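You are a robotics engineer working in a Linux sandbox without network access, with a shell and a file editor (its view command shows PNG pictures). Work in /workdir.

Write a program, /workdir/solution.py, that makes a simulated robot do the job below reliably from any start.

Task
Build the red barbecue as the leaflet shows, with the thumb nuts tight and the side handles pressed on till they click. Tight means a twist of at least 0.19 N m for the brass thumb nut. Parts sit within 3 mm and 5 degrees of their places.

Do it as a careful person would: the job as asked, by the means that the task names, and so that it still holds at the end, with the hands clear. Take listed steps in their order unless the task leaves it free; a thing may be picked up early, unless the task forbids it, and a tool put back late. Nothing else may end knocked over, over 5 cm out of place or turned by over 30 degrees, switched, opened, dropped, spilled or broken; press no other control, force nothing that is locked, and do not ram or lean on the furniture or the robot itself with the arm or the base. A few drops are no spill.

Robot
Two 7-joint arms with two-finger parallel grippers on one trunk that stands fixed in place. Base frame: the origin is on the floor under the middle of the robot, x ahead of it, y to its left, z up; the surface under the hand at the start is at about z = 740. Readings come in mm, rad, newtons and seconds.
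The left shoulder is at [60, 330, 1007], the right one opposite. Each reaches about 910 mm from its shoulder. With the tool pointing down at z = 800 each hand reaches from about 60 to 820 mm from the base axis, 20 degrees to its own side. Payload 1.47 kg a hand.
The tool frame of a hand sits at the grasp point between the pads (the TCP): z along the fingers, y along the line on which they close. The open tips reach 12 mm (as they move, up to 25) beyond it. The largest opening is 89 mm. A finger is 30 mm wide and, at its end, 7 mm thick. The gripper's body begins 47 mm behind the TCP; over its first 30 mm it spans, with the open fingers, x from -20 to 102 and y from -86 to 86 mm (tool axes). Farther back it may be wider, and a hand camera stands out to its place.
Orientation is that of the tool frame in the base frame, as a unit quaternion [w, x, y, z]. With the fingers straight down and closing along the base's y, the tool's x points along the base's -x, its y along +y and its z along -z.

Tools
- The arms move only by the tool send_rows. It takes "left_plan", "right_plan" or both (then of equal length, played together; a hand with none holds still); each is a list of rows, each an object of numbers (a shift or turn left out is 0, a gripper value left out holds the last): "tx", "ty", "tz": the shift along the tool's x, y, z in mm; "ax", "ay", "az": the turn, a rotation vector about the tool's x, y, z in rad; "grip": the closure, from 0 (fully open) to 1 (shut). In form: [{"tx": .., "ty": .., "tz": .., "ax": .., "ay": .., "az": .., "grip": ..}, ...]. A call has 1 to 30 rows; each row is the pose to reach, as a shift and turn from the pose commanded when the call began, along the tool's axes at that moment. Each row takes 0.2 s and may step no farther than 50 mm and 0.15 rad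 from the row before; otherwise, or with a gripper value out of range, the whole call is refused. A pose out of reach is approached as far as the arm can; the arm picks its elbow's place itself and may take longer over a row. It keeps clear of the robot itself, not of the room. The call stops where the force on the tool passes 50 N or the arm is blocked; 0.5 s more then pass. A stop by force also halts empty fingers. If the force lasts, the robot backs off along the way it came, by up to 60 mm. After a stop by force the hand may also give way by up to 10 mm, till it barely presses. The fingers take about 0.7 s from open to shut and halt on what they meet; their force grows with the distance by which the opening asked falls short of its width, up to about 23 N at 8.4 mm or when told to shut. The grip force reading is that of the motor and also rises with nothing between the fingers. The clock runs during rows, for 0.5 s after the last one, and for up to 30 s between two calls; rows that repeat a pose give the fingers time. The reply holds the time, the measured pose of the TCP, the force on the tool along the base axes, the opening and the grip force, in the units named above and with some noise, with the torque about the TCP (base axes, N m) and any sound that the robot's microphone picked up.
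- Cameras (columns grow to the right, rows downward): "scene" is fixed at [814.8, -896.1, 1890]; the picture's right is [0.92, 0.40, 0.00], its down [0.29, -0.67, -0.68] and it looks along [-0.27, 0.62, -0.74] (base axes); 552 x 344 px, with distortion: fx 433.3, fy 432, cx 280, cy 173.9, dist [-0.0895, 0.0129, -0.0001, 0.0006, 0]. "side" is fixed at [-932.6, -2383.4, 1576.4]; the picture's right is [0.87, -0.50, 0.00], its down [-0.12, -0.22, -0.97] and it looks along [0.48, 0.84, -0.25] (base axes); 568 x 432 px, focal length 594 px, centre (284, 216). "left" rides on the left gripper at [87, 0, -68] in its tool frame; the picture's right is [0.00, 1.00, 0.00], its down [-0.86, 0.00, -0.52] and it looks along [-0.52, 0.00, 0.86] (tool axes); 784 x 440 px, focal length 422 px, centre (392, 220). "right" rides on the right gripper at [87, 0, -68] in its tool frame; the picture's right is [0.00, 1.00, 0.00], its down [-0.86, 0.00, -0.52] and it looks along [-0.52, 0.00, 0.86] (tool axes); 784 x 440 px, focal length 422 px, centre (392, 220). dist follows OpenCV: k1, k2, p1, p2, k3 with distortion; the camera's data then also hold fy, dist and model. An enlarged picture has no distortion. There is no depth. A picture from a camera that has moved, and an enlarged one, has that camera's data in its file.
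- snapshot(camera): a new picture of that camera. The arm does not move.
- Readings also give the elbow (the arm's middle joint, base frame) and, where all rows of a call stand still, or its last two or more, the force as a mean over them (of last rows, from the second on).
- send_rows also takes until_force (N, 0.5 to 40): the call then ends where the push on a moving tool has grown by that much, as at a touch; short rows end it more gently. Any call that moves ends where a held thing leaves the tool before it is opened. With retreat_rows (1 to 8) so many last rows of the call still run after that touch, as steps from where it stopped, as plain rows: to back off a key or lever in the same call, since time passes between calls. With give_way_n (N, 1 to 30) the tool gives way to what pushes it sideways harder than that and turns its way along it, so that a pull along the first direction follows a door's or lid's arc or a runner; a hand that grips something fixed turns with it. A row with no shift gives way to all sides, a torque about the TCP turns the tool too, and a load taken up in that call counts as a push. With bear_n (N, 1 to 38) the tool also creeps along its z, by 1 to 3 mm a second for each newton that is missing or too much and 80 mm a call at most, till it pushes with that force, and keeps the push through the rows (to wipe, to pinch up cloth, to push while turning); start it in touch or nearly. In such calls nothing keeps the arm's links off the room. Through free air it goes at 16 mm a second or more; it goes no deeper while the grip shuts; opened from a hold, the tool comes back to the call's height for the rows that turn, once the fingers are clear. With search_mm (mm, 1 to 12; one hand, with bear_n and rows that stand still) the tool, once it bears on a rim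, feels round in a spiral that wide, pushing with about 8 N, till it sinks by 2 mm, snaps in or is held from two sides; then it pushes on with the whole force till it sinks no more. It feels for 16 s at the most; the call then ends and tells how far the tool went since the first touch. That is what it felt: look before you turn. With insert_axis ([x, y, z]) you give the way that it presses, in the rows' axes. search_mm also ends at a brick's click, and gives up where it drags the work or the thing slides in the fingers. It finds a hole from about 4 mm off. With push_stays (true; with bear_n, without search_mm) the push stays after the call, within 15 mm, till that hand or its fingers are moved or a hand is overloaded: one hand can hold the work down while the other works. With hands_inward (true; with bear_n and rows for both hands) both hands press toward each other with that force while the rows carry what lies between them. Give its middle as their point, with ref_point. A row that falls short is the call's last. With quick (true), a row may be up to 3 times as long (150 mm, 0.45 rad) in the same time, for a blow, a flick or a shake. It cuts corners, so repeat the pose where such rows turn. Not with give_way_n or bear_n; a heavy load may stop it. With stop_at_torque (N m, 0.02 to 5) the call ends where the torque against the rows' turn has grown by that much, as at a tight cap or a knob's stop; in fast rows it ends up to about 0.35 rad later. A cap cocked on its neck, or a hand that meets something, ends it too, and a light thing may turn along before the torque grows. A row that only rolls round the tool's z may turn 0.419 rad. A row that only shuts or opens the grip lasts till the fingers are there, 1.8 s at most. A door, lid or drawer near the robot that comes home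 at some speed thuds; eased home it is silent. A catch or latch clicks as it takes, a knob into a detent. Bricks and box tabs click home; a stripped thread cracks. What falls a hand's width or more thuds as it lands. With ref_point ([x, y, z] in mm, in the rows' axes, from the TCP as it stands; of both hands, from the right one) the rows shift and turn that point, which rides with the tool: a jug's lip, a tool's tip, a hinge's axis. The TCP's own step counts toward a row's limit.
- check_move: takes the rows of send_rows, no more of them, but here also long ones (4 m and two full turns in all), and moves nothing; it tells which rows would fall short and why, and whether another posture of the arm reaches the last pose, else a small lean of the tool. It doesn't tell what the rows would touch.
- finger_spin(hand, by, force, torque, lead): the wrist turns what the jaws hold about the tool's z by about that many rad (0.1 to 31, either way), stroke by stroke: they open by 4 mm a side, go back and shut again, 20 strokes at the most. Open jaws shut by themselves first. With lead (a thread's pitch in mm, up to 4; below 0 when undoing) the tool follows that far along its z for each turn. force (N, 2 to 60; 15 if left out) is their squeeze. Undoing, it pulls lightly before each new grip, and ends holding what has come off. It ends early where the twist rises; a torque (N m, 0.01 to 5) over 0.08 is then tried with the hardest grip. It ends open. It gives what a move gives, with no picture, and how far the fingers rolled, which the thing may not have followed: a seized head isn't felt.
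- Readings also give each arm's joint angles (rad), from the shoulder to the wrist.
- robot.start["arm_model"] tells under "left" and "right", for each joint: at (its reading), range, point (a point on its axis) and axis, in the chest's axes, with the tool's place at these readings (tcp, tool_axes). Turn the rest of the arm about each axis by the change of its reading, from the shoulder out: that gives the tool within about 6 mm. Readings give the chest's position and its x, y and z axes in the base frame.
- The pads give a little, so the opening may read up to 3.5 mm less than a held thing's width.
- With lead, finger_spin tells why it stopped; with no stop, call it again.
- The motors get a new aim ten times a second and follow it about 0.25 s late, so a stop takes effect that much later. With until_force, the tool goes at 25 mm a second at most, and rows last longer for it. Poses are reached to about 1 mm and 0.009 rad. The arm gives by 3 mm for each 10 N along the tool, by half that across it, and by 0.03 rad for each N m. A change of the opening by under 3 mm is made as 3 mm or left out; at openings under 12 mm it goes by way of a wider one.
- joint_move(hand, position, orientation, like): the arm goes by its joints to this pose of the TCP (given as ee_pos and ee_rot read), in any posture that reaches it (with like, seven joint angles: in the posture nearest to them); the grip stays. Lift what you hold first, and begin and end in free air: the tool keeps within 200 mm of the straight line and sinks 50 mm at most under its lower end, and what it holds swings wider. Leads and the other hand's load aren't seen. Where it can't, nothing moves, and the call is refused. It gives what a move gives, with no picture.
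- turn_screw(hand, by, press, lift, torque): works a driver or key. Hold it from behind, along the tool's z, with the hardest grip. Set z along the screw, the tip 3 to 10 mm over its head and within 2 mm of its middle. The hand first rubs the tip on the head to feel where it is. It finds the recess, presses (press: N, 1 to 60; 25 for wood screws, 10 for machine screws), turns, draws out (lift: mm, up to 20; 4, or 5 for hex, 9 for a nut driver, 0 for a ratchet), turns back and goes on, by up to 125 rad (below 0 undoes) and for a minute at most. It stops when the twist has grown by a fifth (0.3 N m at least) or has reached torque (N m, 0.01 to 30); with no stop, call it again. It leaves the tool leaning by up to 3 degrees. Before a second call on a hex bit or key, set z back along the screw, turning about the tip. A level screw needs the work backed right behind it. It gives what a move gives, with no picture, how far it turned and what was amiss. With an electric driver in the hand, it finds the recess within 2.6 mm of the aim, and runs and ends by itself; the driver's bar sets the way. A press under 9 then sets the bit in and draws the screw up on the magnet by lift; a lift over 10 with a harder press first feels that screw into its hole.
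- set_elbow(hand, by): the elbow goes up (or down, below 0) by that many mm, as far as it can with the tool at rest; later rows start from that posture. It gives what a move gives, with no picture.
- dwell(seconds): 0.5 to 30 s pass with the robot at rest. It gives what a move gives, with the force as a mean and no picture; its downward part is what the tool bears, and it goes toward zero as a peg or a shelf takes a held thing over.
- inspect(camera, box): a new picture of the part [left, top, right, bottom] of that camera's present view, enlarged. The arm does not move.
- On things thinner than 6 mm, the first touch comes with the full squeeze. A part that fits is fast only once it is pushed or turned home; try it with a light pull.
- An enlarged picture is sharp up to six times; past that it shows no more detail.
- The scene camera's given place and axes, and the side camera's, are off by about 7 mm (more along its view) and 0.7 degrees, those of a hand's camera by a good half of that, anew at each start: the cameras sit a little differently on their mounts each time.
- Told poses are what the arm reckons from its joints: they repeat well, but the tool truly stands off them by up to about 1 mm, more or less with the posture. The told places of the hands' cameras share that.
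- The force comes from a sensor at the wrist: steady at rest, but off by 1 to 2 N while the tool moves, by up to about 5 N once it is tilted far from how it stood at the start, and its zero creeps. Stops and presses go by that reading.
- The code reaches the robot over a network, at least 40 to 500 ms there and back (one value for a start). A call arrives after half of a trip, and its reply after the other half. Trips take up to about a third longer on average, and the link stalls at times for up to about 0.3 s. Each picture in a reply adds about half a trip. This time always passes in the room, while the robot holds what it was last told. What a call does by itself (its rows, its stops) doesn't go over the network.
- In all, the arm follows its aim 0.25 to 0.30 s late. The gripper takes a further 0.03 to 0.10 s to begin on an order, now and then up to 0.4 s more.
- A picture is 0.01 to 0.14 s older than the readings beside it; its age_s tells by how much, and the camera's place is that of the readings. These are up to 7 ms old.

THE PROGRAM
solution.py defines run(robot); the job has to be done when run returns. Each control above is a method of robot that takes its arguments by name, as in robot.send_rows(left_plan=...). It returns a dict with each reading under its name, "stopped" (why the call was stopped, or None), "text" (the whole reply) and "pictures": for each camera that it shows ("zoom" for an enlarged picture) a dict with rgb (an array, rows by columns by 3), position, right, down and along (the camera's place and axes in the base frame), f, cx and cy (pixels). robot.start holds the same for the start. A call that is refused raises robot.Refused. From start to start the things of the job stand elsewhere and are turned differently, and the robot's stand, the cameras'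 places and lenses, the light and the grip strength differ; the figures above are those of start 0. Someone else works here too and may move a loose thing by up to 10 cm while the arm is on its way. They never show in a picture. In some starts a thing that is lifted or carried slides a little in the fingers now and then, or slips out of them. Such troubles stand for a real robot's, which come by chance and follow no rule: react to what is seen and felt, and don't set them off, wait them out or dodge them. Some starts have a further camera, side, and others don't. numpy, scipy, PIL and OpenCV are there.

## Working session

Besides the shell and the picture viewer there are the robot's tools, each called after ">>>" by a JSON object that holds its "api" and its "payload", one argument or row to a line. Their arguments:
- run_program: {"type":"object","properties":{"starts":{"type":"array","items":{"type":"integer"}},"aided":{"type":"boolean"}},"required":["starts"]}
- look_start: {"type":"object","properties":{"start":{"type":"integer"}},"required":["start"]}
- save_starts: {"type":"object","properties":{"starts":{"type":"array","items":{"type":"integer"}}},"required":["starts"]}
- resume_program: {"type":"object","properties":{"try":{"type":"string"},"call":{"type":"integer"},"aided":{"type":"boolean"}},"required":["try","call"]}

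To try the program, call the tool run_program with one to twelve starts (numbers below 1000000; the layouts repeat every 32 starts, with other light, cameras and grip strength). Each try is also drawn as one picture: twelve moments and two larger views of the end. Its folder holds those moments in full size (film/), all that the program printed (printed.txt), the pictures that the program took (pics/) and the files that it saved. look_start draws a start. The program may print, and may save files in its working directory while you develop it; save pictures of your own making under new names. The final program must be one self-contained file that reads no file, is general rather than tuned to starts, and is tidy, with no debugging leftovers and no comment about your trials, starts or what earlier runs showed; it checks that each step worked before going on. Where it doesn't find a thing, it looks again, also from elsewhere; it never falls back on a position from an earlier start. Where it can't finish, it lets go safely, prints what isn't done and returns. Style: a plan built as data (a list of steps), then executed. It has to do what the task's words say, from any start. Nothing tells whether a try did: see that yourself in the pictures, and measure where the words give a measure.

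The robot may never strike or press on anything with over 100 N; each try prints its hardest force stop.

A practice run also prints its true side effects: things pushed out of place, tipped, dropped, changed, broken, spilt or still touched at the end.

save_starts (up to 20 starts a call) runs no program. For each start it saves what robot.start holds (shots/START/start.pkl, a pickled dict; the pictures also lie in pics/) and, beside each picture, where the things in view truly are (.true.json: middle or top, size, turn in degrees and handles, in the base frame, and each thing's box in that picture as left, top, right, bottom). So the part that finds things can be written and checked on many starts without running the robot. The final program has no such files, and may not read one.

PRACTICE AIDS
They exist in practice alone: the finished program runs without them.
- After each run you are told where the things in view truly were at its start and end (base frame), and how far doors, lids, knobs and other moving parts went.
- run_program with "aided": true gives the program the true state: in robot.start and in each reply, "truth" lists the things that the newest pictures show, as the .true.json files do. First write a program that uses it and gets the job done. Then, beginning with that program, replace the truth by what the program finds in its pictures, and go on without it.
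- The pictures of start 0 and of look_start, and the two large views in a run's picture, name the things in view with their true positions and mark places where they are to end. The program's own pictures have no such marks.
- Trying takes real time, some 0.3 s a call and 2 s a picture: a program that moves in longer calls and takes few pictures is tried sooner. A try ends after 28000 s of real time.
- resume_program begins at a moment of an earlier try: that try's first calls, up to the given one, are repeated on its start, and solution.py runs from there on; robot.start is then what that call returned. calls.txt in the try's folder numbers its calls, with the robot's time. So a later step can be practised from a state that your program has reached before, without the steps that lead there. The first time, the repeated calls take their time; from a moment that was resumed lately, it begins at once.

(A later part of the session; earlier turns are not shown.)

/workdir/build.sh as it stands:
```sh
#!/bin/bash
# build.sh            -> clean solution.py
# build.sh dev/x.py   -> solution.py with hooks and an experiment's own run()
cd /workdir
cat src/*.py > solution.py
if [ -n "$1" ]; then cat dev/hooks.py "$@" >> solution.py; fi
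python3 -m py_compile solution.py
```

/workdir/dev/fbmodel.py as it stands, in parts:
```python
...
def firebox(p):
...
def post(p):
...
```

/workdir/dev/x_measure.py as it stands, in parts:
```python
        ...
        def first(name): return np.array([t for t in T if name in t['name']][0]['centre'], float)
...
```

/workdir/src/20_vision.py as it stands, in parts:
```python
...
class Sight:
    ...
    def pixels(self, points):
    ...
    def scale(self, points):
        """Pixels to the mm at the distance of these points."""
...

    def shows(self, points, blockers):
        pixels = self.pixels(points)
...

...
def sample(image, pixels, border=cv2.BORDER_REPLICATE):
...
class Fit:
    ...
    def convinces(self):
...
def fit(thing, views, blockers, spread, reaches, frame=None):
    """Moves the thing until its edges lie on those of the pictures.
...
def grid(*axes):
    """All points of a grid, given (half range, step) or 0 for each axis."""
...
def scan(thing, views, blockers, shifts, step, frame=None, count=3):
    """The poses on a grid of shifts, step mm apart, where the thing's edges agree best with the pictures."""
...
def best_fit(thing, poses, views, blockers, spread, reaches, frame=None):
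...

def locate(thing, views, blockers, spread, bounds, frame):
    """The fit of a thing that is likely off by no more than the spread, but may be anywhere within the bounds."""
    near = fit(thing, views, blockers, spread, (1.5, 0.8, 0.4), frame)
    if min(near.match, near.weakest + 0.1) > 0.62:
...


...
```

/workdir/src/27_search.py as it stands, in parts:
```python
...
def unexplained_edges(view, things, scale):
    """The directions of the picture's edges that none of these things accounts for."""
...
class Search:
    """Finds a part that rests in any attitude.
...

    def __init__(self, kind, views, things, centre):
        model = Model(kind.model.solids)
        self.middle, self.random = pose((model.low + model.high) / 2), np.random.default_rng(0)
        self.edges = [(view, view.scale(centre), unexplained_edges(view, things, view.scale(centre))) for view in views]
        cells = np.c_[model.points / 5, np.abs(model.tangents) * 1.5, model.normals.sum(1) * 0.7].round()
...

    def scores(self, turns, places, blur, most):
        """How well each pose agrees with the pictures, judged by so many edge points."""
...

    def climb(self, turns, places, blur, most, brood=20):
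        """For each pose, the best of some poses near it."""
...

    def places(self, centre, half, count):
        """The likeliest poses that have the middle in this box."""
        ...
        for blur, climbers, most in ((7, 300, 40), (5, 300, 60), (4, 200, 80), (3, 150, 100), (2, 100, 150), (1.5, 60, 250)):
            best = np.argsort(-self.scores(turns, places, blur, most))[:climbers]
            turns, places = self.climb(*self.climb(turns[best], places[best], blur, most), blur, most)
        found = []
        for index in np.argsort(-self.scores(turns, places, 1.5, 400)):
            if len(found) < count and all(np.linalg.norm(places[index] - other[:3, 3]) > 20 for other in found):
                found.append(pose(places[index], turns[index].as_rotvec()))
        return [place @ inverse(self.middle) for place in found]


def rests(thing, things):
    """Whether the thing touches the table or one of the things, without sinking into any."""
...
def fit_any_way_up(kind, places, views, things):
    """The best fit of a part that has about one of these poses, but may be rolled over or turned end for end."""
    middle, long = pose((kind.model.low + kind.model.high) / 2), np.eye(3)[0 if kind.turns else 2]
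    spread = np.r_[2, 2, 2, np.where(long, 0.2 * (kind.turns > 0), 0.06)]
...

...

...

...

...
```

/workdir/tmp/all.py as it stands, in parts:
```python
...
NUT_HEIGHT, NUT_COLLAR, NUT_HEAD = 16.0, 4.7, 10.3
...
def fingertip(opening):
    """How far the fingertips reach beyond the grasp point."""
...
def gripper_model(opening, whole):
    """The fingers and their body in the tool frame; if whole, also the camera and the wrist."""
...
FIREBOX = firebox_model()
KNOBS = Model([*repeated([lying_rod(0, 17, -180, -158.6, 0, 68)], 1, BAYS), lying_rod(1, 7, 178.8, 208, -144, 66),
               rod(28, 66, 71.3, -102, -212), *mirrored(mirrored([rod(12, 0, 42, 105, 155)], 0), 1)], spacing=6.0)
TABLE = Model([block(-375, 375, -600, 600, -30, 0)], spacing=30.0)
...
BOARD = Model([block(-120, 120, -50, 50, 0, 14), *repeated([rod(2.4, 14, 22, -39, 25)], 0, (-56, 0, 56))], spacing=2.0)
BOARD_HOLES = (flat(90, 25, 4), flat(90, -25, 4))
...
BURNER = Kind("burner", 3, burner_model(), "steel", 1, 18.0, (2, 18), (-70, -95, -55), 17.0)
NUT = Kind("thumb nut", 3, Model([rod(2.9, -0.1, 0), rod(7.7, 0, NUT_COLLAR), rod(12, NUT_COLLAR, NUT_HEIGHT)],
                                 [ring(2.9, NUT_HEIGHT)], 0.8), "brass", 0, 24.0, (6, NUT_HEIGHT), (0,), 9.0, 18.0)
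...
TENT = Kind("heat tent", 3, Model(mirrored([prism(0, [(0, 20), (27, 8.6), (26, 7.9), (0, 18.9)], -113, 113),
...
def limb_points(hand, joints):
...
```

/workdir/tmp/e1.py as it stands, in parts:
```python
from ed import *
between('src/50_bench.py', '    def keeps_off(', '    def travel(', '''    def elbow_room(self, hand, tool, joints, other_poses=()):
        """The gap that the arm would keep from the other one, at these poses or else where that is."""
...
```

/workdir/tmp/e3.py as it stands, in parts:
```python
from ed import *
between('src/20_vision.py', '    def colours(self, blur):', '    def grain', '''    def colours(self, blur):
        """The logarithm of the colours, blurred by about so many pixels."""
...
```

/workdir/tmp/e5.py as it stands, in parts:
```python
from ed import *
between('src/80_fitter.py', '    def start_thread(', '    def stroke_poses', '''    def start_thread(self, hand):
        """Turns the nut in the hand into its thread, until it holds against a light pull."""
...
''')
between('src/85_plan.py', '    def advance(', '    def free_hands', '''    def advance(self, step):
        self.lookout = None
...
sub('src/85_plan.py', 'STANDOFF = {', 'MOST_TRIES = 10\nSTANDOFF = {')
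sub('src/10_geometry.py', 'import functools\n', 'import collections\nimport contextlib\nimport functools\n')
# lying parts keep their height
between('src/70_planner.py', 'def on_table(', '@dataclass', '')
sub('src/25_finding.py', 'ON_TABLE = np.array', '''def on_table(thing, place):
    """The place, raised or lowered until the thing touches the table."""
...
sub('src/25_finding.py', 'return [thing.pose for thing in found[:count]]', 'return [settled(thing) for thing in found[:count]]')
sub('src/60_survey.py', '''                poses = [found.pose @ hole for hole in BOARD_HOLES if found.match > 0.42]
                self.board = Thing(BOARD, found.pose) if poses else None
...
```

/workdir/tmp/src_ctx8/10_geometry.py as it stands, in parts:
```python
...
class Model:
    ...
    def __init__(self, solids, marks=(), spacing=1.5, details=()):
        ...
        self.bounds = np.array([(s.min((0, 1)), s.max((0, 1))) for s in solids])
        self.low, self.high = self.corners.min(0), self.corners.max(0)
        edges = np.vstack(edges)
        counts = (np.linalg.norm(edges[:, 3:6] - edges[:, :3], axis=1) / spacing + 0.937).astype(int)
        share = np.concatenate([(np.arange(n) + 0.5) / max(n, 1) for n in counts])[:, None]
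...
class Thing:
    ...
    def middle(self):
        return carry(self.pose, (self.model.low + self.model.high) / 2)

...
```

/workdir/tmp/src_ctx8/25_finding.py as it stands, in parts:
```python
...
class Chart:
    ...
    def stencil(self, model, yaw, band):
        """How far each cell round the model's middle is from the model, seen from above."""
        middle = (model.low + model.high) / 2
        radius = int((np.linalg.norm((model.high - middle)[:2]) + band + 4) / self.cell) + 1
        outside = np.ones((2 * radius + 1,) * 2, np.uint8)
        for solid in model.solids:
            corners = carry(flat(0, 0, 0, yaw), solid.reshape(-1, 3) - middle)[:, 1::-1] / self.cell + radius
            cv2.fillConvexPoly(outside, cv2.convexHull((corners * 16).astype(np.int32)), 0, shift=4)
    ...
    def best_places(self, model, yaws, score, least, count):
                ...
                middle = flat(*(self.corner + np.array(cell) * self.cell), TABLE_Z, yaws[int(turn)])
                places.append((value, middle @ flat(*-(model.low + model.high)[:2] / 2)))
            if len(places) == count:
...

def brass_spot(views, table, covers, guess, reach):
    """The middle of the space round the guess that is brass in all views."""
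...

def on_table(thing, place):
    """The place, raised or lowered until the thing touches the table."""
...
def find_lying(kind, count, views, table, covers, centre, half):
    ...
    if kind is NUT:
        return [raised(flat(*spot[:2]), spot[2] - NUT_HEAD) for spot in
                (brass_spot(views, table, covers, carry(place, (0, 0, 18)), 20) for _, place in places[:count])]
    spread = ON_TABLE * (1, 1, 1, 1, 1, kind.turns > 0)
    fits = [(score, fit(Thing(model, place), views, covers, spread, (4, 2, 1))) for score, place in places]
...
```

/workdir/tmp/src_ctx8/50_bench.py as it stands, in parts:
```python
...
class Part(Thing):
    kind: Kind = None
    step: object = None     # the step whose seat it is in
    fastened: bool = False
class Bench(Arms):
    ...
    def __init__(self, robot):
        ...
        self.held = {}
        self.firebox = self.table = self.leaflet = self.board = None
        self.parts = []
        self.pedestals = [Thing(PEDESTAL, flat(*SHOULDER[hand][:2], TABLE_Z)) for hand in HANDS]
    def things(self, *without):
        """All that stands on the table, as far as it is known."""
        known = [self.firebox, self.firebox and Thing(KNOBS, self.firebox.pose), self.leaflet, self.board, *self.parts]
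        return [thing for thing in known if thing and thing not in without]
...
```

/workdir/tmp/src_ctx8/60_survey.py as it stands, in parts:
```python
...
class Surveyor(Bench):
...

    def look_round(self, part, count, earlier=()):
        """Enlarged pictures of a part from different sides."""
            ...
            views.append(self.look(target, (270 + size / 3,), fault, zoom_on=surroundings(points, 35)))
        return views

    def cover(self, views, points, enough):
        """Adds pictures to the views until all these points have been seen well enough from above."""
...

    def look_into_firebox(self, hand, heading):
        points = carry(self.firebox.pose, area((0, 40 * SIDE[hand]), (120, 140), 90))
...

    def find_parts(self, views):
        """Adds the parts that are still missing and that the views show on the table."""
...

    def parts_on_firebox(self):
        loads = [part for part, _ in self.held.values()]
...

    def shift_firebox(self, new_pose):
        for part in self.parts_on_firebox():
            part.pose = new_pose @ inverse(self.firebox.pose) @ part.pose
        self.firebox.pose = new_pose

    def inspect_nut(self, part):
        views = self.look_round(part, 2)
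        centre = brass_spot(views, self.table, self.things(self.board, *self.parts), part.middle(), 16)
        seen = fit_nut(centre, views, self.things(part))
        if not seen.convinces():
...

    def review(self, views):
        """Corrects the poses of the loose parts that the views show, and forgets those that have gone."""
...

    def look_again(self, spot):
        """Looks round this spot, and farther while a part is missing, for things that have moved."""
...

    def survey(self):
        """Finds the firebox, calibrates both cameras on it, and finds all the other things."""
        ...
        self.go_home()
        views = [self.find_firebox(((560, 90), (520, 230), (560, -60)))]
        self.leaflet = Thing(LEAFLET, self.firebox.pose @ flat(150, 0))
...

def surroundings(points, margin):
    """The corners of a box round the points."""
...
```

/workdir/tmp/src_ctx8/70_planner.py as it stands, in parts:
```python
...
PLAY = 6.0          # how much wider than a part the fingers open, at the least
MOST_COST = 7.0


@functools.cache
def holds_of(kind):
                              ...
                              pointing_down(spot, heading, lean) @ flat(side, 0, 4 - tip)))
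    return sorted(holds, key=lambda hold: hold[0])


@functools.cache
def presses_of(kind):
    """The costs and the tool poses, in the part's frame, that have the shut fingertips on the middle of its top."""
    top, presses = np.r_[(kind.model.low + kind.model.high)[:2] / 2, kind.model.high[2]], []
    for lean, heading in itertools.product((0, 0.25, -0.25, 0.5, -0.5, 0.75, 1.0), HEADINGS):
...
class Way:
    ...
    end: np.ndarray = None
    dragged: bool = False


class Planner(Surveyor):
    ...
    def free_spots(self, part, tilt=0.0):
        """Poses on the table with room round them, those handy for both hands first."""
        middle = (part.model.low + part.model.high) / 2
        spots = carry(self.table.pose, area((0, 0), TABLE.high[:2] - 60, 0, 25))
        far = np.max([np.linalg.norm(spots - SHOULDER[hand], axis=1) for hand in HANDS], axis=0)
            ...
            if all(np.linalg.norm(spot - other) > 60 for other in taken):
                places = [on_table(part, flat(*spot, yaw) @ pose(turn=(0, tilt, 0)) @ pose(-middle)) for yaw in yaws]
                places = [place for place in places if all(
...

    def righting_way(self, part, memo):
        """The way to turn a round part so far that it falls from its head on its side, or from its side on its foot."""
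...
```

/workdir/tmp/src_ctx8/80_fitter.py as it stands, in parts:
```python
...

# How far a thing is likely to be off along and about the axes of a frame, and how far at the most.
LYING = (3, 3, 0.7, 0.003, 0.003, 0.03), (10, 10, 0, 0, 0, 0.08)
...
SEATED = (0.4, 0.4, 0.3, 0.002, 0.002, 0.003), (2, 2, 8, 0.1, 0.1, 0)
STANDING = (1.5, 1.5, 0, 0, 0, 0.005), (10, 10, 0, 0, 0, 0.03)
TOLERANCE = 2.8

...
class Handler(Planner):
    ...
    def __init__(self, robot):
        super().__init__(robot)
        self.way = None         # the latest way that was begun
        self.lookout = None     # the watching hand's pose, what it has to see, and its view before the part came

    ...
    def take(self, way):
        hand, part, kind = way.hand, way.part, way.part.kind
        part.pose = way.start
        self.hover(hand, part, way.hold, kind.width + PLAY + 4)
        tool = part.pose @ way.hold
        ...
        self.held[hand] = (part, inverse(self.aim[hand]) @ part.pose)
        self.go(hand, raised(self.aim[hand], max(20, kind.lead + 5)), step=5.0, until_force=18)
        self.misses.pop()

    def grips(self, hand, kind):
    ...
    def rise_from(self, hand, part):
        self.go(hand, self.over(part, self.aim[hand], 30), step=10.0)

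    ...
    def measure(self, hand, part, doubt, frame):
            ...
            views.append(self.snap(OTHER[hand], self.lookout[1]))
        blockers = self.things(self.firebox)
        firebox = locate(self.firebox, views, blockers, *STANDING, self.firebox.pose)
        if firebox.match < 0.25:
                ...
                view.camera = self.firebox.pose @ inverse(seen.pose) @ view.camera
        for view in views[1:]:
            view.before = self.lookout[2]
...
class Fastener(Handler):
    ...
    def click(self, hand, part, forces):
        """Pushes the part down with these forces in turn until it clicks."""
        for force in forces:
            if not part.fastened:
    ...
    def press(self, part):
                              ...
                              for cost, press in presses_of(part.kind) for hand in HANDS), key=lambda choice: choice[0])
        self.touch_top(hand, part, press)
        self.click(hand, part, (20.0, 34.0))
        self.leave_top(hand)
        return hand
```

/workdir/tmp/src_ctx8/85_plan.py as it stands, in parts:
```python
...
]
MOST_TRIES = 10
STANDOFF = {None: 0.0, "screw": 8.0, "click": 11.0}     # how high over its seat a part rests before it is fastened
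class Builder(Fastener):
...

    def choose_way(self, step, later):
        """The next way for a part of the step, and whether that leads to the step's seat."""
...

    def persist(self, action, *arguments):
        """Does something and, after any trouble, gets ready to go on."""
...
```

```bash
cd /workdir/tmp && python3 - <<'E'
from ed import *
# ---- finding
between('src/25_finding.py','def brass_spot(','def on_table(','''def brass_spots(views, table, covers, known, centre, half, cell):
    """The middles of the spaces in this box that are brass in the most views, the surest first; known nuts apart."""
    points = centre + grid(*((size, cell) for size in half))
    points = points.reshape(len(points), -1, 3)
    score = 0.0
    for view in views:
        brass = tones(view, table, covers)[..., 2] * ~silhouette(view, [part for part in known if part.kind is NUT], 3)
        score += sample(cv2.GaussianBlur(brass, (0, 0), 4 * view.scale_at(centre[2])), view.pixels(points), cv2.BORDER_CONSTANT)
    score *= points[..., 2] > TABLE_Z
    while score.max() > 0:
        near = np.linalg.norm(points - points.reshape(-1, 3)[score.argmax()], axis=2) < 35
        yield points[near & (score >= 0.9 * score.max())].mean(0)
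        score[near] = 0


def nut_at(head):
    return flat(*head) @ flat(0, 0, -NUT_HEAD)


''')
sub('src/25_finding.py','''        return [raised(flat(*spot[:2]), spot[2] - NUT_HEAD) for spot in
                (brass_spot(views, table, covers, carry(place, (0, 0, 18)), 20) for _, place in places[:count])]
''','''        heads = [carry(place, (0, 0, kind.seen_at)) for _, place in places[:count]]
        return [nut_at(next(brass_spots([view for view in views if view.shows(head[None], covers)[0]] or views,
                                        table, covers, [], head, (20, 20, 20), 2), head)) for head in heads]
''')
sub('src/20_vision.py','''    def shows(self''','''    def scale_at(self, level):
        """The same in the middle of the picture, for a surface at this level."""
        return self.focal * max(-self.camera[2, 2], 0.4) / max(self.camera[2, 3] - level, 100.0)

    def shows(self''')
sub('src/27_search.py','''    def __init__(self, kind, views, things, centre):''','''    def __init__(self, kind, views, things, level):''')
sub('src/27_search.py','''(view, view.scale(centre), unexplained_edges(view, things, view.scale(centre)))''','''(view, view.scale_at(level), unexplained_edges(view, things, view.scale_at(level)))''')
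between('src/27_search.py','    def places(',"        found = []",'''    def sown(self, centre, half, count):
        """The best of many random poses that have the middle in this box, and rather lie on a side than lean."""
        angles = self.random.normal(size=(count, 3)) * (9, 0.3, 0.3) * self.random.uniform(size=(count, 1)) ** 0.7
        turns = Rotation.from_euler("ZYX", angles + self.random.integers(4, size=(count, 3)) * (np.pi / 2, 0, np.pi / 2))
        places = centre + self.random.uniform(-1, 1, (count, 3)) * half
        best = np.argsort(-self.scores(turns, places, 7, 40))[:300]
        return turns[best], places[best]

    def places(self, centre, half, count):
        """The likeliest poses that have the middle in this box."""
        turns, places = zip(*(self.sown(centre, half, 30000) for _ in range(int(np.prod(half) / 1e6) + 1)))
        turns, places = Rotation.concatenate(turns), np.vstack(places)
        for blur, climbers, most in ((7, 300, 40), (5, 300, 60), (4, 200, 80), (3, 150, 100), (2, 100, 150), (1.5, 60, 250)):
            best = np.argsort(-self.scores(turns, places, blur, most))[:climbers]
            turns, places = self.climb(*self.climb(turns[best], places[best], blur, most), blur, most)
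''')
sub('src/27_search.py','''        found = []
        for index in np.argsort(-self.scores(turns, places, 1.5, 400)):
            if len(found) < count and all(np.linalg.norm(places[index] - other[:3, 3]) > 20 for other in found):
                found.append(pose(places[index], turns[index].as_rotvec()))
        return [place @ inverse(self.middle) for place in found]
''','''        return [pose(places[index], turns[index].as_rotvec()) @ inverse(self.middle)
                for index in self.best(turns, places, 1.5, 400, count, 1, min(half) / 2)]
''')
sub('src/27_search.py','''            best = np.argsort(-self.scores(turns, places, blur, most))[:climbers]
''','''            best = self.best(turns, places, blur, most, climbers, climbers // 4, 60)
''')
sub('src/27_search.py','''    def climb(self''','''    def best(self, turns, places, blur, most, count, crowd, gap):
        """Which poses are the best; no more than a crowd of them lie within the gap of each other."""
        order = np.argsort(-self.scores(turns, places, blur, most))
        near, chosen = cdist(places[order], places[order]) < gap, np.zeros(len(order), bool)
        for rank in range(len(order)):
            chosen[rank] = (near[rank] & chosen).sum() < crowd
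        return order[chosen][:count]

    def climb(self''')
sub('src/27_search.py','climbers // 4, 60)','climbers // 4, min(half))')
sub('src/27_search.py','''        best = np.argsort(-self.scores(turns, places, 7, 40))[:300]''','''        best = np.argsort(-self.scores(turns, places, 7, 40))[:int(300 / np.sqrt(np.prod(half) / 1e6 + 1))]''')

# ---- bench
sub('src/50_bench.py','''    step: object = None     # the step whose seat it is in''','''    step: object = None     # the step that is done with it''')

# ---- survey
between('src/60_survey.py','    def look_round(','    def look_into_firebox','''    def look_round(self, part, count):
        """Enlarged pictures of a part from different sides."""
        target, blockers, views = part.middle(), self.things(part), []
        points = part.probes()[::len(part.model.probes) // 60 + 1]
        length = part.pose[:3, :3] @ (part.model.high - part.model.low > 80) * (part.kind is not GRATE)

        def fault(sight):
            ray = unit(sight.camera[:3, 3] - target)
            return (5 * (1 - sight.shows(points, blockers).mean()) + (1 - ray[2]) + 2 * abs(ray @ length)
                    + 2.5 * repeats(sight, views, target, 0.8))

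        for _ in range(count):
            views.append(self.look(target, (270 + part.radius() * 2 / 3,), fault,
                                   zoom_on=surroundings(points, 35 + part.radius() / 4)))
        return views

    def cover(self, views, points, enough):
        """Adds pictures to the views until all these points have been seen well enough from above."""
        blockers = [thing for thing in self.things() if thing not in self.parts]

        def worth(sight):
            return sight.shows(points, blockers) * unit(sight.camera[:3, 3] - points)[:, 2] ** 2

        def fault(sight):
            return 6 * (1 - worth(sight) @ focus / focus.sum()) + 3 * repeats(sight, views, target, 0.4)

        hidden = np.any([thing.model.hides(carry(inverse(thing.pose), points), 1e5 * UP, 12) for thing in blockers], 0)
        lack = np.where(hidden, 0, enough - sum(map(worth, views))).clip(0)
        near = np.exp(-(cdist(points, points) / 120) ** 2)
        while (near @ lack ** 2).max() > 0.8:
            worst = np.argmax(near @ lack ** 2)
            target, total = points[worst], lack.sum()
            focus = lack * (0.3 + near[worst])
            views.append(self.look(target, (400,), fault, ["left" if target[1] > 0 else "right"]))
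            lack = (lack - worth(views[-1])).clip(0)
            if lack.sum() > total - 3:
                lack[near[worst] > 0.4] = 0

    def assembly(self):
        """The firebox with the parts that have been fitted, as one thing; and all other things."""
        fitted = [part for part in self.parts if part.step]
        return joined(self.firebox, *fitted), self.things(self.firebox, *fitted)

    def find_firebox(self, spots):
        """Looks for the firebox from above these spots in turn; gives the picture that showed it."""
        for hand, spot in itertools.product(HANDS, spots):
            self.travel(hand, looking_at((*spot, TABLE_Z), 470, 0, -0.1))
            view, guess = self.snap(hand), self.assembly()[0].at(flat(*spot, TABLE_Z))
            poses = scan(guess, [view], [], grid((150, 10), (200, 10), 0, 0, 0, (0.4, 0.05)), 10, count=4)
            found = best_fit(guess, poses, [view], [], (10, 10, 8, 0.01, 0.01, 0.05), (8, 4, 2, 1))
            if found.match > 0.45:
                self.shift_firebox(flat(*found.pose[:2, 3], TABLE_Z, yaw_of(found.pose)))
                return view
        raise Trouble("the firebox isn't to be seen")

    def register(self, views, anew):
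        """Corrects each view's camera by the firebox, which may first be found anew; tells whether any view shows it."""
        (whole, blockers), shown = self.assembly(), False
        for view in views:
            standing = locate(whole, [view], blockers, *STANDING, whole.pose)
            seen = fit(whole.at(standing.pose), [view], blockers, (1, 1, 1, 0.003, 0.003, 0.003), (1.5, 0.8, 0.4), view.camera)
            if seen.match > 0.38 and seen.count > 120:
                if anew and not shown:
                    self.shift_firebox(standing.pose)
                view.camera, shown = self.firebox.pose @ inverse(seen.pose) @ view.camera, True
        return shown

''')
between('src/60_survey.py','    def find_parts(','    def parts_on_firebox','''    def places_on_table(self, kind, views):
        """The poses at which the views seem to show missing parts of this kind, as they were laid out."""
        centre, half = self.table.pose[:3, 3], TABLE.high[:2] + (15, 100)
        if kind is not POST:
            beds = [part for part in self.parts if kind is NUT and part.kind is not NUT and not part.step]
            return find_lying(kind, self.missing(kind), views, self.table, self.things(self.board, *beds), centre, half)
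        found = find_board(views, self.things(self.board), centre, half)
        if found.match > 0.42:
            self.board = Thing(BOARD, settled(Thing(BOARD, found.pose)))
        posts = [Thing(POST.model, self.board.pose @ hole) for hole in BOARD_HOLES if self.board]
        return [post.pose for post in posts if clearance(post, self.parts, 1.0) > 0][:self.missing(POST)]

    def find_parts(self, views, kinds=KINDS):
        """Adds the parts that are still missing and that the views show on the table."""
        for kind in filter(self.missing, kinds):
            self.parts += [Part(kind.model, place, kind) for place in self.places_on_table(kind, views)]

''')
between('src/60_survey.py','    def inspect_nut(','    def review(','''    def confirm(self, part):
        """Looks closely at a part that may rest in any attitude; it stays known only if it is there."""
        self.parts = [other for other in self.parts if other is not part]
        views, things, centre = self.look_round(part, 2 if part.kind is NUT else 3), self.things(), part.middle()
        self.register(views, False)
        if part.kind is NUT:
            spots = brass_spots(views, self.table, self.things(self.board, *self.parts), self.parts, centre, (16, 16, 16), 2)
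            seen = fit_nut(next(spots, centre), views, things)
        else:
            search = Search(part.kind, views, [self.table, *things], centre[2])
            places = search.places(centre, np.full(3, 25 + part.radius() / 3), 3)
            seen = fit_any_way_up(part.kind, places + [part.pose], views, things)
        if seen.convinces() and seen.match > 0.45:
            part.pose = settled(part.at(seen.pose))
            self.parts.append(part)
        return part in self.parts

''')
between('src/60_survey.py','    def look_again(','    def survey(','''    def guesses(self, part, views, reach):
        """Poses that a missing part may have: on the table, where it was, or in any attitude within reach of that."""
        yield from self.places_on_table(part.kind, views)
        if rests(part, self.things()):
            yield part.pose
        room = surroundings(carry(self.table.pose, TABLE.corners), 60)
        low, high = np.maximum(part.middle() - reach, room.min(0)), np.minimum(part.middle() + reach, room.max(0))
        centre, half = np.r_[(low + high)[:2] / 2, TABLE_Z + 75], np.r_[(high - low)[:2] / 2, 75]
        if part.kind is NUT:
            spots = brass_spots(views, self.table, self.things(), self.parts, centre, half, 5)
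            yield from map(nut_at, itertools.islice(spots, 4))
        else:
            yield from Search(part.kind, views, [self.table, *self.things()], centre[2]).places(centre, half, 3)

    def look_again(self, part):
        """Looks for a part that isn't for sure where it was, ever farther round it, and for other things that have moved."""
        self.parts = [other for other in self.parts if other is not part]
        self.call("send_rows", left_plan=[{"grip": 1.0}], right_plan=[{"grip": 1.0}])
        views, tried = [self.look_into_firebox("left", np.pi / 2)], []
        if not self.register(views, True):
            views = [self.find_firebox([self.firebox.pose[:2, 3]])]
        points = carry(self.table.pose, area((0, 0), TABLE.high[:2] - 10, 10, 40))
        points[self.over_firebox(points), 2] = TABLE_Z + FIREBOX.high[2] + 15
        for reach, enough in ((220, 2.2), (1500, 1.4), (1500, 2.8)):
            self.cover(views, points[np.linalg.norm((points - part.middle())[:, :2], axis=1) < reach], enough)
            self.review(views)
            for guess in (Part(part.model, place, part.kind) for place in self.guesses(part, views, reach)):
                if all(np.linalg.norm(guess.middle() - spot) > 15 for spot in tried):
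                    tried.append(guess.middle())
                    with contextlib.suppress(Trouble):
                        self.confirm(guess)
                if not self.missing(part.kind):
                    break
            self.find_parts(views, [kind for kind in KINDS if kind is not part.kind])
            if not self.missing(part.kind):
                return

''')
between('src/60_survey.py','    def parts_on_firebox','    def shift_firebox','''    def over_firebox(self, points):
        return (np.abs(carry(inverse(self.firebox.pose), points)[..., :2]) < (160, 240)).all(-1)

''')
between('src/60_survey.py','    def shift_firebox','    def confirm','''    def shift_firebox(self, new_pose):
        """Sets the firebox's pose; the parts that rest on it go along."""
        loads = [part for part, _ in self.held.values()]
        for part in self.parts:
            if part not in loads and part.middle()[2] > TABLE_Z + 40 and self.over_firebox(part.middle()):
                part.pose = new_pose @ inverse(self.firebox.pose) @ part.pose
        self.firebox.pose = new_pose

''')
sub('src/60_survey.py','''def surroundings(''','''def repeats(sight, views, target, angle):
    """By how much the views see the target from less than this angle off the sight."""
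    ray = unit(sight.camera[:3, 3] - target)
    return sum(max(0.0, angle - np.linalg.norm(ray - unit(view.camera[:3, 3] - target))) for view in views)


def surroundings(''')
sub('src/60_survey.py','''        views = [self.find_firebox(((560, 90), (520, 230), (560, -60)))]''','''        views = [self.find_firebox([(560, 90), (520, 230), (560, -60)])]''')
sub('src/60_survey.py','''                break
        return views
''','''                break
''')
sub('src/50_bench.py','''        self.firebox = self.table = self.leaflet = self.board = None
''','''        self.firebox = Thing(FIREBOX, flat(560, 90, TABLE_Z))
        self.table = self.leaflet = self.board = None
''')
sub('src/50_bench.py','self.firebox and Thing(KNOBS','Thing(KNOBS')

# ---- doubts move to vision
s=open('../src/80_fitter.py').read(); i=s.index('# How far a thing is likely'); j=s.index('TOLERANCE = 2.8'); block=s[i:j]
open('../src/80_fitter.py','w').write(s[:i]+s[j:])
block=block.replace('STANDING =','PASSED = (2, 2, 2, 0.05, 0.03, 0.03), (6, 6, 6, 0.1, 0.1, 0)\nSTANDING =')
sub('src/20_vision.py','def locate(',block+'\n\ndef locate(')

# ---- fitter
between('src/80_fitter.py','        blockers = self.things(self.firebox)\n        firebox = locate','        for view in views[1:]:','''        if not self.register(views, True):
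            raise Trouble("the firebox isn't where it was")
''')
sub('src/80_fitter.py','''        self.go(hand, raised(self.aim[hand], max(20, kind.lead + 5)), step=5.0, until_force=18)
        self.misses.pop()
''','''        if not self.lift(hand, max(20, kind.lead + 5)):
            raise Trouble(f"the {kind.name} doesn't come up")
        self.misses.pop()

    def lift(self, hand, height):
        """Lifts the part in the hand, or lets go of it if it is held back; tells whether it came up."""
        kind = self.load(hand).kind
        stop = self.move(hand, raised(self.aim[hand], height), step=5.0, until_force=18 if kind is GRATE else 10)
        if stop and stop != "out of reach" and self.grips(hand, kind):
            self.let_go(hand)
        return hand in self.held and self.grips(hand, kind)

    def hand_over(self, way):
        """Has one hand pick a part up as it lies, and the other take it from there."""
        giver, hand, part = way.first.hand, way.hand, way.part
        self.take(way.first)
        self.travel(giver, self.tool_for(giver, way.first.end))
        self.grip(hand, part.kind.width + 2 * PLAY)
        tool = self.load(giver).pose @ way.hold
        if not any(all(self.follow(hand, goal) for goal in (*detour, tool @ STAND_BACK)) for detour in ((), (HOME[hand],))):
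            raise Trouble(f"the {hand} arm has no clear way to the other")
        self.go(hand, tool @ flat(0, 0, -45))
        seen = locate(part, [self.snap(hand)], [], *PASSED, part.pose @ pose(part.model.middle))
        if not (seen.convinces() and self.grips(giver, part.kind)):
            self.go(hand, tool @ STAND_BACK)
            raise Trouble(f"the {part.kind.name} isn't held out as it should be")
        self.held[giver], tool = (part, inverse(self.tool(giver)) @ seen.pose), seen.pose @ way.hold
        if not self.move(hand, tool @ flat(0, 0, -30), tool, step=4.0, until_force=6):
            self.grip(hand, 0)
        passed = self.grips(hand, part.kind)
        if passed:
            self.held[hand] = (part, inverse(self.aim[hand]) @ seen.pose)
            self.let_go(giver)
        self.go(giver if passed else hand, self.aim[giver if passed else hand] @ STAND_BACK, step=20.0)
        if not passed:
            raise Trouble(f"the fingers didn't close on the {part.kind.name}")
''')
sub('src/80_fitter.py','''        self.go(hand, self.over(part, self.aim[hand], 30), step=10.0)''','''        stop = self.move(hand, self.over(part, self.aim[hand], 30), step=10.0)
        if stop and stop != "out of reach":
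            raise Trouble(f"the {hand} hand was stopped: {stop}")''')
sub('src/80_fitter.py','''        self.way = None         # the latest way that was begun
''','''        self.part = None        # the part that is being worked on
        self.source = None      # where a part was last taken from
''')
sub('src/80_fitter.py','''        part.pose = way.start
        self.hover(''','''        part.pose = self.source = way.start
        self.hover(''')
sub('src/80_fitter.py','''        """Pushes the part down with these forces in turn until it clicks."""
        for force''','''        """Pushes the part down with these forces in turn until it clicks."""
        for force''')
sub('src/80_fitter.py','''        self.touch_top(hand, part, press)
        self.click(hand, part, (20.0, 34.0))
        self.leave_top(hand)
''','''        self.touch_top(hand, part, press)
        self.click(hand, part, (20.0, 34.0))
        part.fastened = True
        self.leave_top(hand)
''')

# ---- model middle
sub('src/10_geometry.py','''        self.low, self.high = self.corners.min(0), self.corners.max(0)
''','''        self.low, self.high = self.corners.min(0), self.corners.max(0)
        self.middle = (self.low + self.high) / 2
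''')
sub('src/10_geometry.py','carry(self.pose, (self.model.low + self.model.high) / 2)','carry(self.pose, self.model.middle)')
sub('src/25_finding.py','''        middle = (model.low + model.high) / 2
        radius = int((np.linalg.norm((model.high - middle)[:2])''','''        radius = int((np.linalg.norm((model.high - model.middle)[:2])''')
sub('src/25_finding.py','solid.reshape(-1, 3) - middle)','solid.reshape(-1, 3) - model.middle)')
sub('src/25_finding.py','flat(*-(model.low + model.high)[:2] / 2)','flat(*-model.middle[:2])')
sub('src/27_search.py','pose((model.low + model.high) / 2)','pose(model.middle)')
sub('src/27_search.py','pose((kind.model.low + kind.model.high) / 2)','pose(kind.model.middle)')
sub('src/70_planner.py','(kind.model.low + kind.model.high)[:2] / 2','kind.model.middle[:2]')
sub('src/70_planner.py','''        middle = (part.model.low + part.model.high) / 2
''','')
sub('src/70_planner.py','''        places = [on_table(part, flat(*spot, yaw) @ pose(turn=(0, tilt, 0)) @ pose(-middle)) for yaw in yaws]''','''        places = [on_table(part, flat(*spot, yaw) @ pose(turn=(0, tilt, 0)) @ pose(-part.model.middle)) for yaw in yaws]''')

# ---- planner
sub('src/70_planner.py','''MOST_COST = 7.0
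''','''MOST_COST = 7.0
STAND_BACK = flat(0, 0, -190)
''')
sub('src/70_planner.py','''    return sorted(holds, key=lambda hold: hold[0])

''','''    if kind is BURNER:
        holds += [(cost + 1.0 + abs(roll), rolled(kind, roll) @ hold) for cost, hold in holds[::5] if cost < 0.8
                  for roll in (-0.6, -0.3, 0.3, 0.6)]
    return sorted(holds, key=lambda hold: hold[0])


def rolled(kind, angle):
    """The turn of a part about its length."""
    return pose(kind.model.middle, (angle, 0, 0)) @ pose(-kind.model.middle)


@functools.cache
def passing_holds_of(kind):
    """The same for a part that lies on its side or its back; they leave room for the other hand."""
    size, holds = kind.model.high - kind.model.low, []
    rolls = 12 if kind is BURNER else 4 if abs(size[2] - kind.width) < 2.5 else 2 if kind.turns else 1
    lengthwise = pose(kind.model.middle, (0, 0 if kind.turns else np.pi / 2, 0))
    for roll, skew, heading, lean, along, shallow in itertools.product(
            np.arange(rolls) * 2 * np.pi / rolls, (0, -0.13, 0.13)[:1 + 2 * (kind is TENT)], (0, np.pi), (0, 0.4, 0.8),
            (-45, -30, -15, 15, 30, 45), (0, 3, 13)[:2 + (kind is TENT)]):
        if abs(along) < size.max() / 2 - 10:
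            depth = min(size[2], kind.width) / 2 - 2 - shallow - 15 * np.sin(lean)
            tool = pointing_down((along, 0, -depth), heading, lean) @ flat(0, 0, -fingertip(kind.width))
            holds.append((abs(along) / 50 + 1.2 * lean + shallow / 10, lengthwise @ pose(turn=(roll + skew, 0, 0)) @ tool))
    return holds

''')
sub('src/70_planner.py','''    dragged: bool = False
''','''    dragged: bool = False
    first: "Way" = None     # the other hand's, if that passes the part on
''')
between('src/70_planner.py','    def righting_way(',None,'''    def righting_way(self, part, limit):
        """The way to turn a round part so far that it falls from its head on its side, or from its side on its foot."""
        best, memo, start = Way(limit), {}, part.pose
        for halt in itertools.islice(self.free_spots(part, 1.83 if tilt_of(start) > 2.2 else 0.26), 32):
            way = self.best_way([part], halt, memo, limit=min(best.cost, MOST_COST))
            if way.part and tilt_of(start) > 2.2:
                part.pose = on_table(part, halt @ pose(turn=(0, np.pi / 2 - 1.83, 0)))
                way.cost += self.righting_way(part, best.cost - way.cost).cost
                part.pose = start
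            best = way if way.part and way.cost < best.cost - 0.01 else best
            if best.part and best.cost < (8 if tilt_of(start) > 2.2 else 4):
                break
        return best

    def meeting(self, part, holds):
        """The cost and the part's pose of the easiest meeting of the two hands with these holds."""
        grippers = [Thing(gripper_model(round(part.kind.width + 2 * PLAY), True), hold) for hold in holds.values()]
        best = (np.inf, None)
        if all(clearance(one.at(one.pose @ flat(0, 0, -back)), [other], 5) >= 5
               for one, other in (grippers, grippers[::-1]) for back in (0, 20, 40)):
            for turn, y in itertools.product(Rotation.random(200, random_state=0).as_rotvec(), (0, -130, 130)):
                place, cost, limbs = pose((450, y, TABLE_Z + 270), turn) @ pose(-part.model.middle), 0, []
                for hand, back in itertools.product(HANDS, (np.eye(4), STAND_BACK)):
                    tool = place @ holds[hand] @ back
                    joints, strain = best_posture(hand, tool) if cost < best[0] and tool[2, 2] < 0.3 else (None, np.inf)
                    cost += strain / 2 if joints is not None and self.room(hand, tool, joints, 45) >= 45 else np.inf
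                    limbs += [limb_points(hand, joints)] if cost < best[0] else []
                if cost < best[0] and cdist(np.vstack(limbs[:2]), np.vstack(limbs[2:])).min() > 2 * LIMB_RADIUS + ELBOW_ROOM:
                    best = (cost, place)
        return best

    def passing_way(self, part, goal):
        """The way to the goal, or else to the table, for a part that one hand has to pass to the other."""
        def options(hand, holds, place):
            found = ((cost, hold, *self.stance(hand, part, place, hold)) for cost, hold in holds)
            return [(cost + more, hold, at) for cost, hold, more, at in found if at is not None]

        plain = [(cost, hold) for cost, hold in holds_of(part.kind) if cost < 1.5][::3]
        picks = {hand: options(hand, passing_holds_of(part.kind), part.pose) for hand in HANDS}
        for end in itertools.chain([goal], itertools.islice(self.free_spots(part), 2 * (part.kind is not POST))):
            ways = [Way(cost + more, part, OTHER[giver], spin @ hold, None, at @ inverse(spin), first=Way(cost, part, giver, pick, start))
                    for giver in HANDS if picks[giver] for more, hold, at in options(OTHER[giver], plain, end)
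                    for cost, pick, start in picks[giver] for spin in spins(part.kind.turns or 4)]
            for way in sorted(ways, key=lambda way: way.cost)[:400]:
                cost, way.first.end = self.meeting(part, {way.hand: way.hold, way.first.hand: way.first.hold})
                if cost < 3:
                    return way
        return Way(np.inf)

    def next_way(self, parts, goal, turners, halts):
        """The way to the goal, or else one that makes that easier."""
        memo = {}
        best = self.best_way(parts, goal, memo, turners)
        if best.cost > 2.0 and parts[0].kind is not POST:
            way = self.halting_way(parts, goal, turners, halts, memo, best.cost)
            best = way if way.part else best
        for part in parts:
            lying = part.pose[2, 3] < TABLE_Z + 3 and tilt_of(part.pose) < 0.1
            if lying and best.cost > 3.5 and not best.dragged:
                way = self.dragging_way(part)
                best = way if way.part else best
            if not best.part and tilt_of(part.pose) > 0.2:
                best = self.righting_way(part, 2 * MOST_COST) if part.kind in (NUT, CUP) else self.passing_way(part, goal)
        if not best.part:
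            raise Trouble(f"no hand can take a {parts[0].kind.name} to its place")
        return best
''')

# ---- plan
between('src/85_plan.py','    def choose_way(','    def persist(','''    def choose_way(self, step, parts):
        """The next way for one of these parts; a part that lies askew comes first."""
        goal = self.firebox.pose @ step.seat
        halts = [self.firebox.pose @ later.seat for later in self.open_steps()[1:] if later.kind is step.kind and not later.fastening]
        turners = self.turners(goal) if step.fastening == "screw" else ()
        astray = [part for part in parts if part.middle()[2] > TABLE_Z + 40 and self.over_firebox(part.middle())]
        way = self.next_way(astray or sorted(parts, key=lambda part: -part.middle()[1] * step.seat[1, 3]), goal, turners, halts)
        self.part = way.part
        if step.kind is NUT:
            if not self.confirm(way.part):
                raise Trouble("the thumb nut isn't where it was")
            way = self.next_way([way.part], goal, turners, halts)
        return way

    def mount(self, step, way):
        """Moves a part to a seat and fastens it, or else to where that is easier."""
        hand, part, seat = way.hand, way.part, inverse(self.firebox.pose) @ way.end
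        if way.dragged:
            self.drag(way)
            return
        if way.first:
            self.hand_over(way)
        if seat[2, 3] > 30:
            self.post_lookout(way)
        if not way.first:
            self.take(way)
        if seat[2, 3] <= 30:
            self.put_down(hand, way.end)
            return
        self.heard, part.fastened = "", False
        self.seat(hand, seat, STANDOFF[step.fastening])
        if step.fastening == "screw":
            self.start_thread(hand)
        if step.fastening == "click":
            self.click(hand, part, (16.0, 26.0))
        self.let_go(hand)
        if step.fastening == "screw":
            self.screw(hand, part)
        self.rise_from(hand, part)
        if part.fastened or not step.fastening:
            self.check_seated(hand, part, seat)

    def fasten(self, step, part):
        """Fastens a part that is loose in its seat."""
        if step.fastening == "click":
            hand = self.press(part)
        else:
            hand = self.reach_round(part)
            self.screw(hand, part)
            self.rise_from(hand, part)
        self.check_seated(hand, part, step.seat)

    def check_seated(self, hand, part, seat):
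        part.pose = nearest_alike(part, self.firebox.pose @ seat)
        self.measure(hand, part, SEATED, part.pose @ pose(part.model.middle))
        if misfit(part, self.firebox.pose @ seat) > TOLERANCE:
            raise Trouble(f"the {part.kind.name} doesn't sit in its seat")

    def advance(self, step):
        """Does the next thing that the step needs; it is done once a part has been seen fast in its seat."""
        parts = [part for part in self.parts if part.kind is step.kind and not part.step]
        seated = [part for part in parts if misfit(part, self.firebox.pose @ step.seat, STANDOFF[step.fastening]) < TOLERANCE]
        self.lookout = None
        self.part = (seated or parts or [Part(step.kind.model, self.firebox.pose, step.kind)])[0]
        if not parts:
            raise Trouble(f"no {step.kind.name} is to be seen")
        if not seated:
            self.mount(step, self.choose_way(step, parts))
        elif step.fastening and not self.part.fastened:
            self.fasten(step, self.part)
        else:
            self.part.step = step

    def open_steps(self):
        return [step for step in PLAN if not any(part.step is step for part in self.parts)]

    def free_hands(self):
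        """Puts down what the hands hold, and lifts them clear."""
        for hand, (part, in_hand) in list(self.held.items()):
            if self.grips(hand, part.kind) and self.lift(hand, part.kind.lead + 5):
                spots = itertools.islice(self.free_spots(part), 20 * (part.kind is not POST))
                places = (self.stance(hand, part, spot, inverse(in_hand))[1] for spot in spots)
                self.put_down(hand, next((place for place in places if place is not None), self.source))
            elif hand in self.held:
                self.load(hand)
                del self.held[hand]
        for hand in HANDS:
            if self.room(hand, self.aim[hand], self.joints(hand), ROOM) < ROOM or self.aim[hand][2, 3] < TABLE_Z + 150:
                self.grip(hand, self.opening(hand) + PLAY)
                self.move(hand, raised(self.aim[hand], 60), step=5.0, until_force=18)

    def recover(self):
        self.free_hands()
        self.look_again(self.part)

''')
sub('src/85_plan.py','MOST_TRIES = 10','MOST_TRIES = 12')
E
cd /workdir; ./build.sh && echo ok
```

```text
ok
```

```bash
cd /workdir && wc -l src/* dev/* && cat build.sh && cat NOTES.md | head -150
```

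```text
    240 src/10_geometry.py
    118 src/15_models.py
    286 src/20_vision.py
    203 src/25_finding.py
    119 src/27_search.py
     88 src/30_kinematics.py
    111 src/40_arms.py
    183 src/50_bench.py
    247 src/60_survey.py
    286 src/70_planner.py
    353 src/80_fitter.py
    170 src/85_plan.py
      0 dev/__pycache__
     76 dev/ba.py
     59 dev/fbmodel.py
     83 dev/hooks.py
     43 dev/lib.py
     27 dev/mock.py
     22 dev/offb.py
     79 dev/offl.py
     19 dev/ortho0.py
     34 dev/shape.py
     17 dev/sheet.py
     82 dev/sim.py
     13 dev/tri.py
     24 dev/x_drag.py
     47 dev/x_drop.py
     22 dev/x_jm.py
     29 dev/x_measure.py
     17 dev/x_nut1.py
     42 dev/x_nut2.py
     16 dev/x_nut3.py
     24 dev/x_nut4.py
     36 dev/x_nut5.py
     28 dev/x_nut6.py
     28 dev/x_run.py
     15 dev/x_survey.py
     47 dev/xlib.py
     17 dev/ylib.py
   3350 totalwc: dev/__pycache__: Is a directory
```

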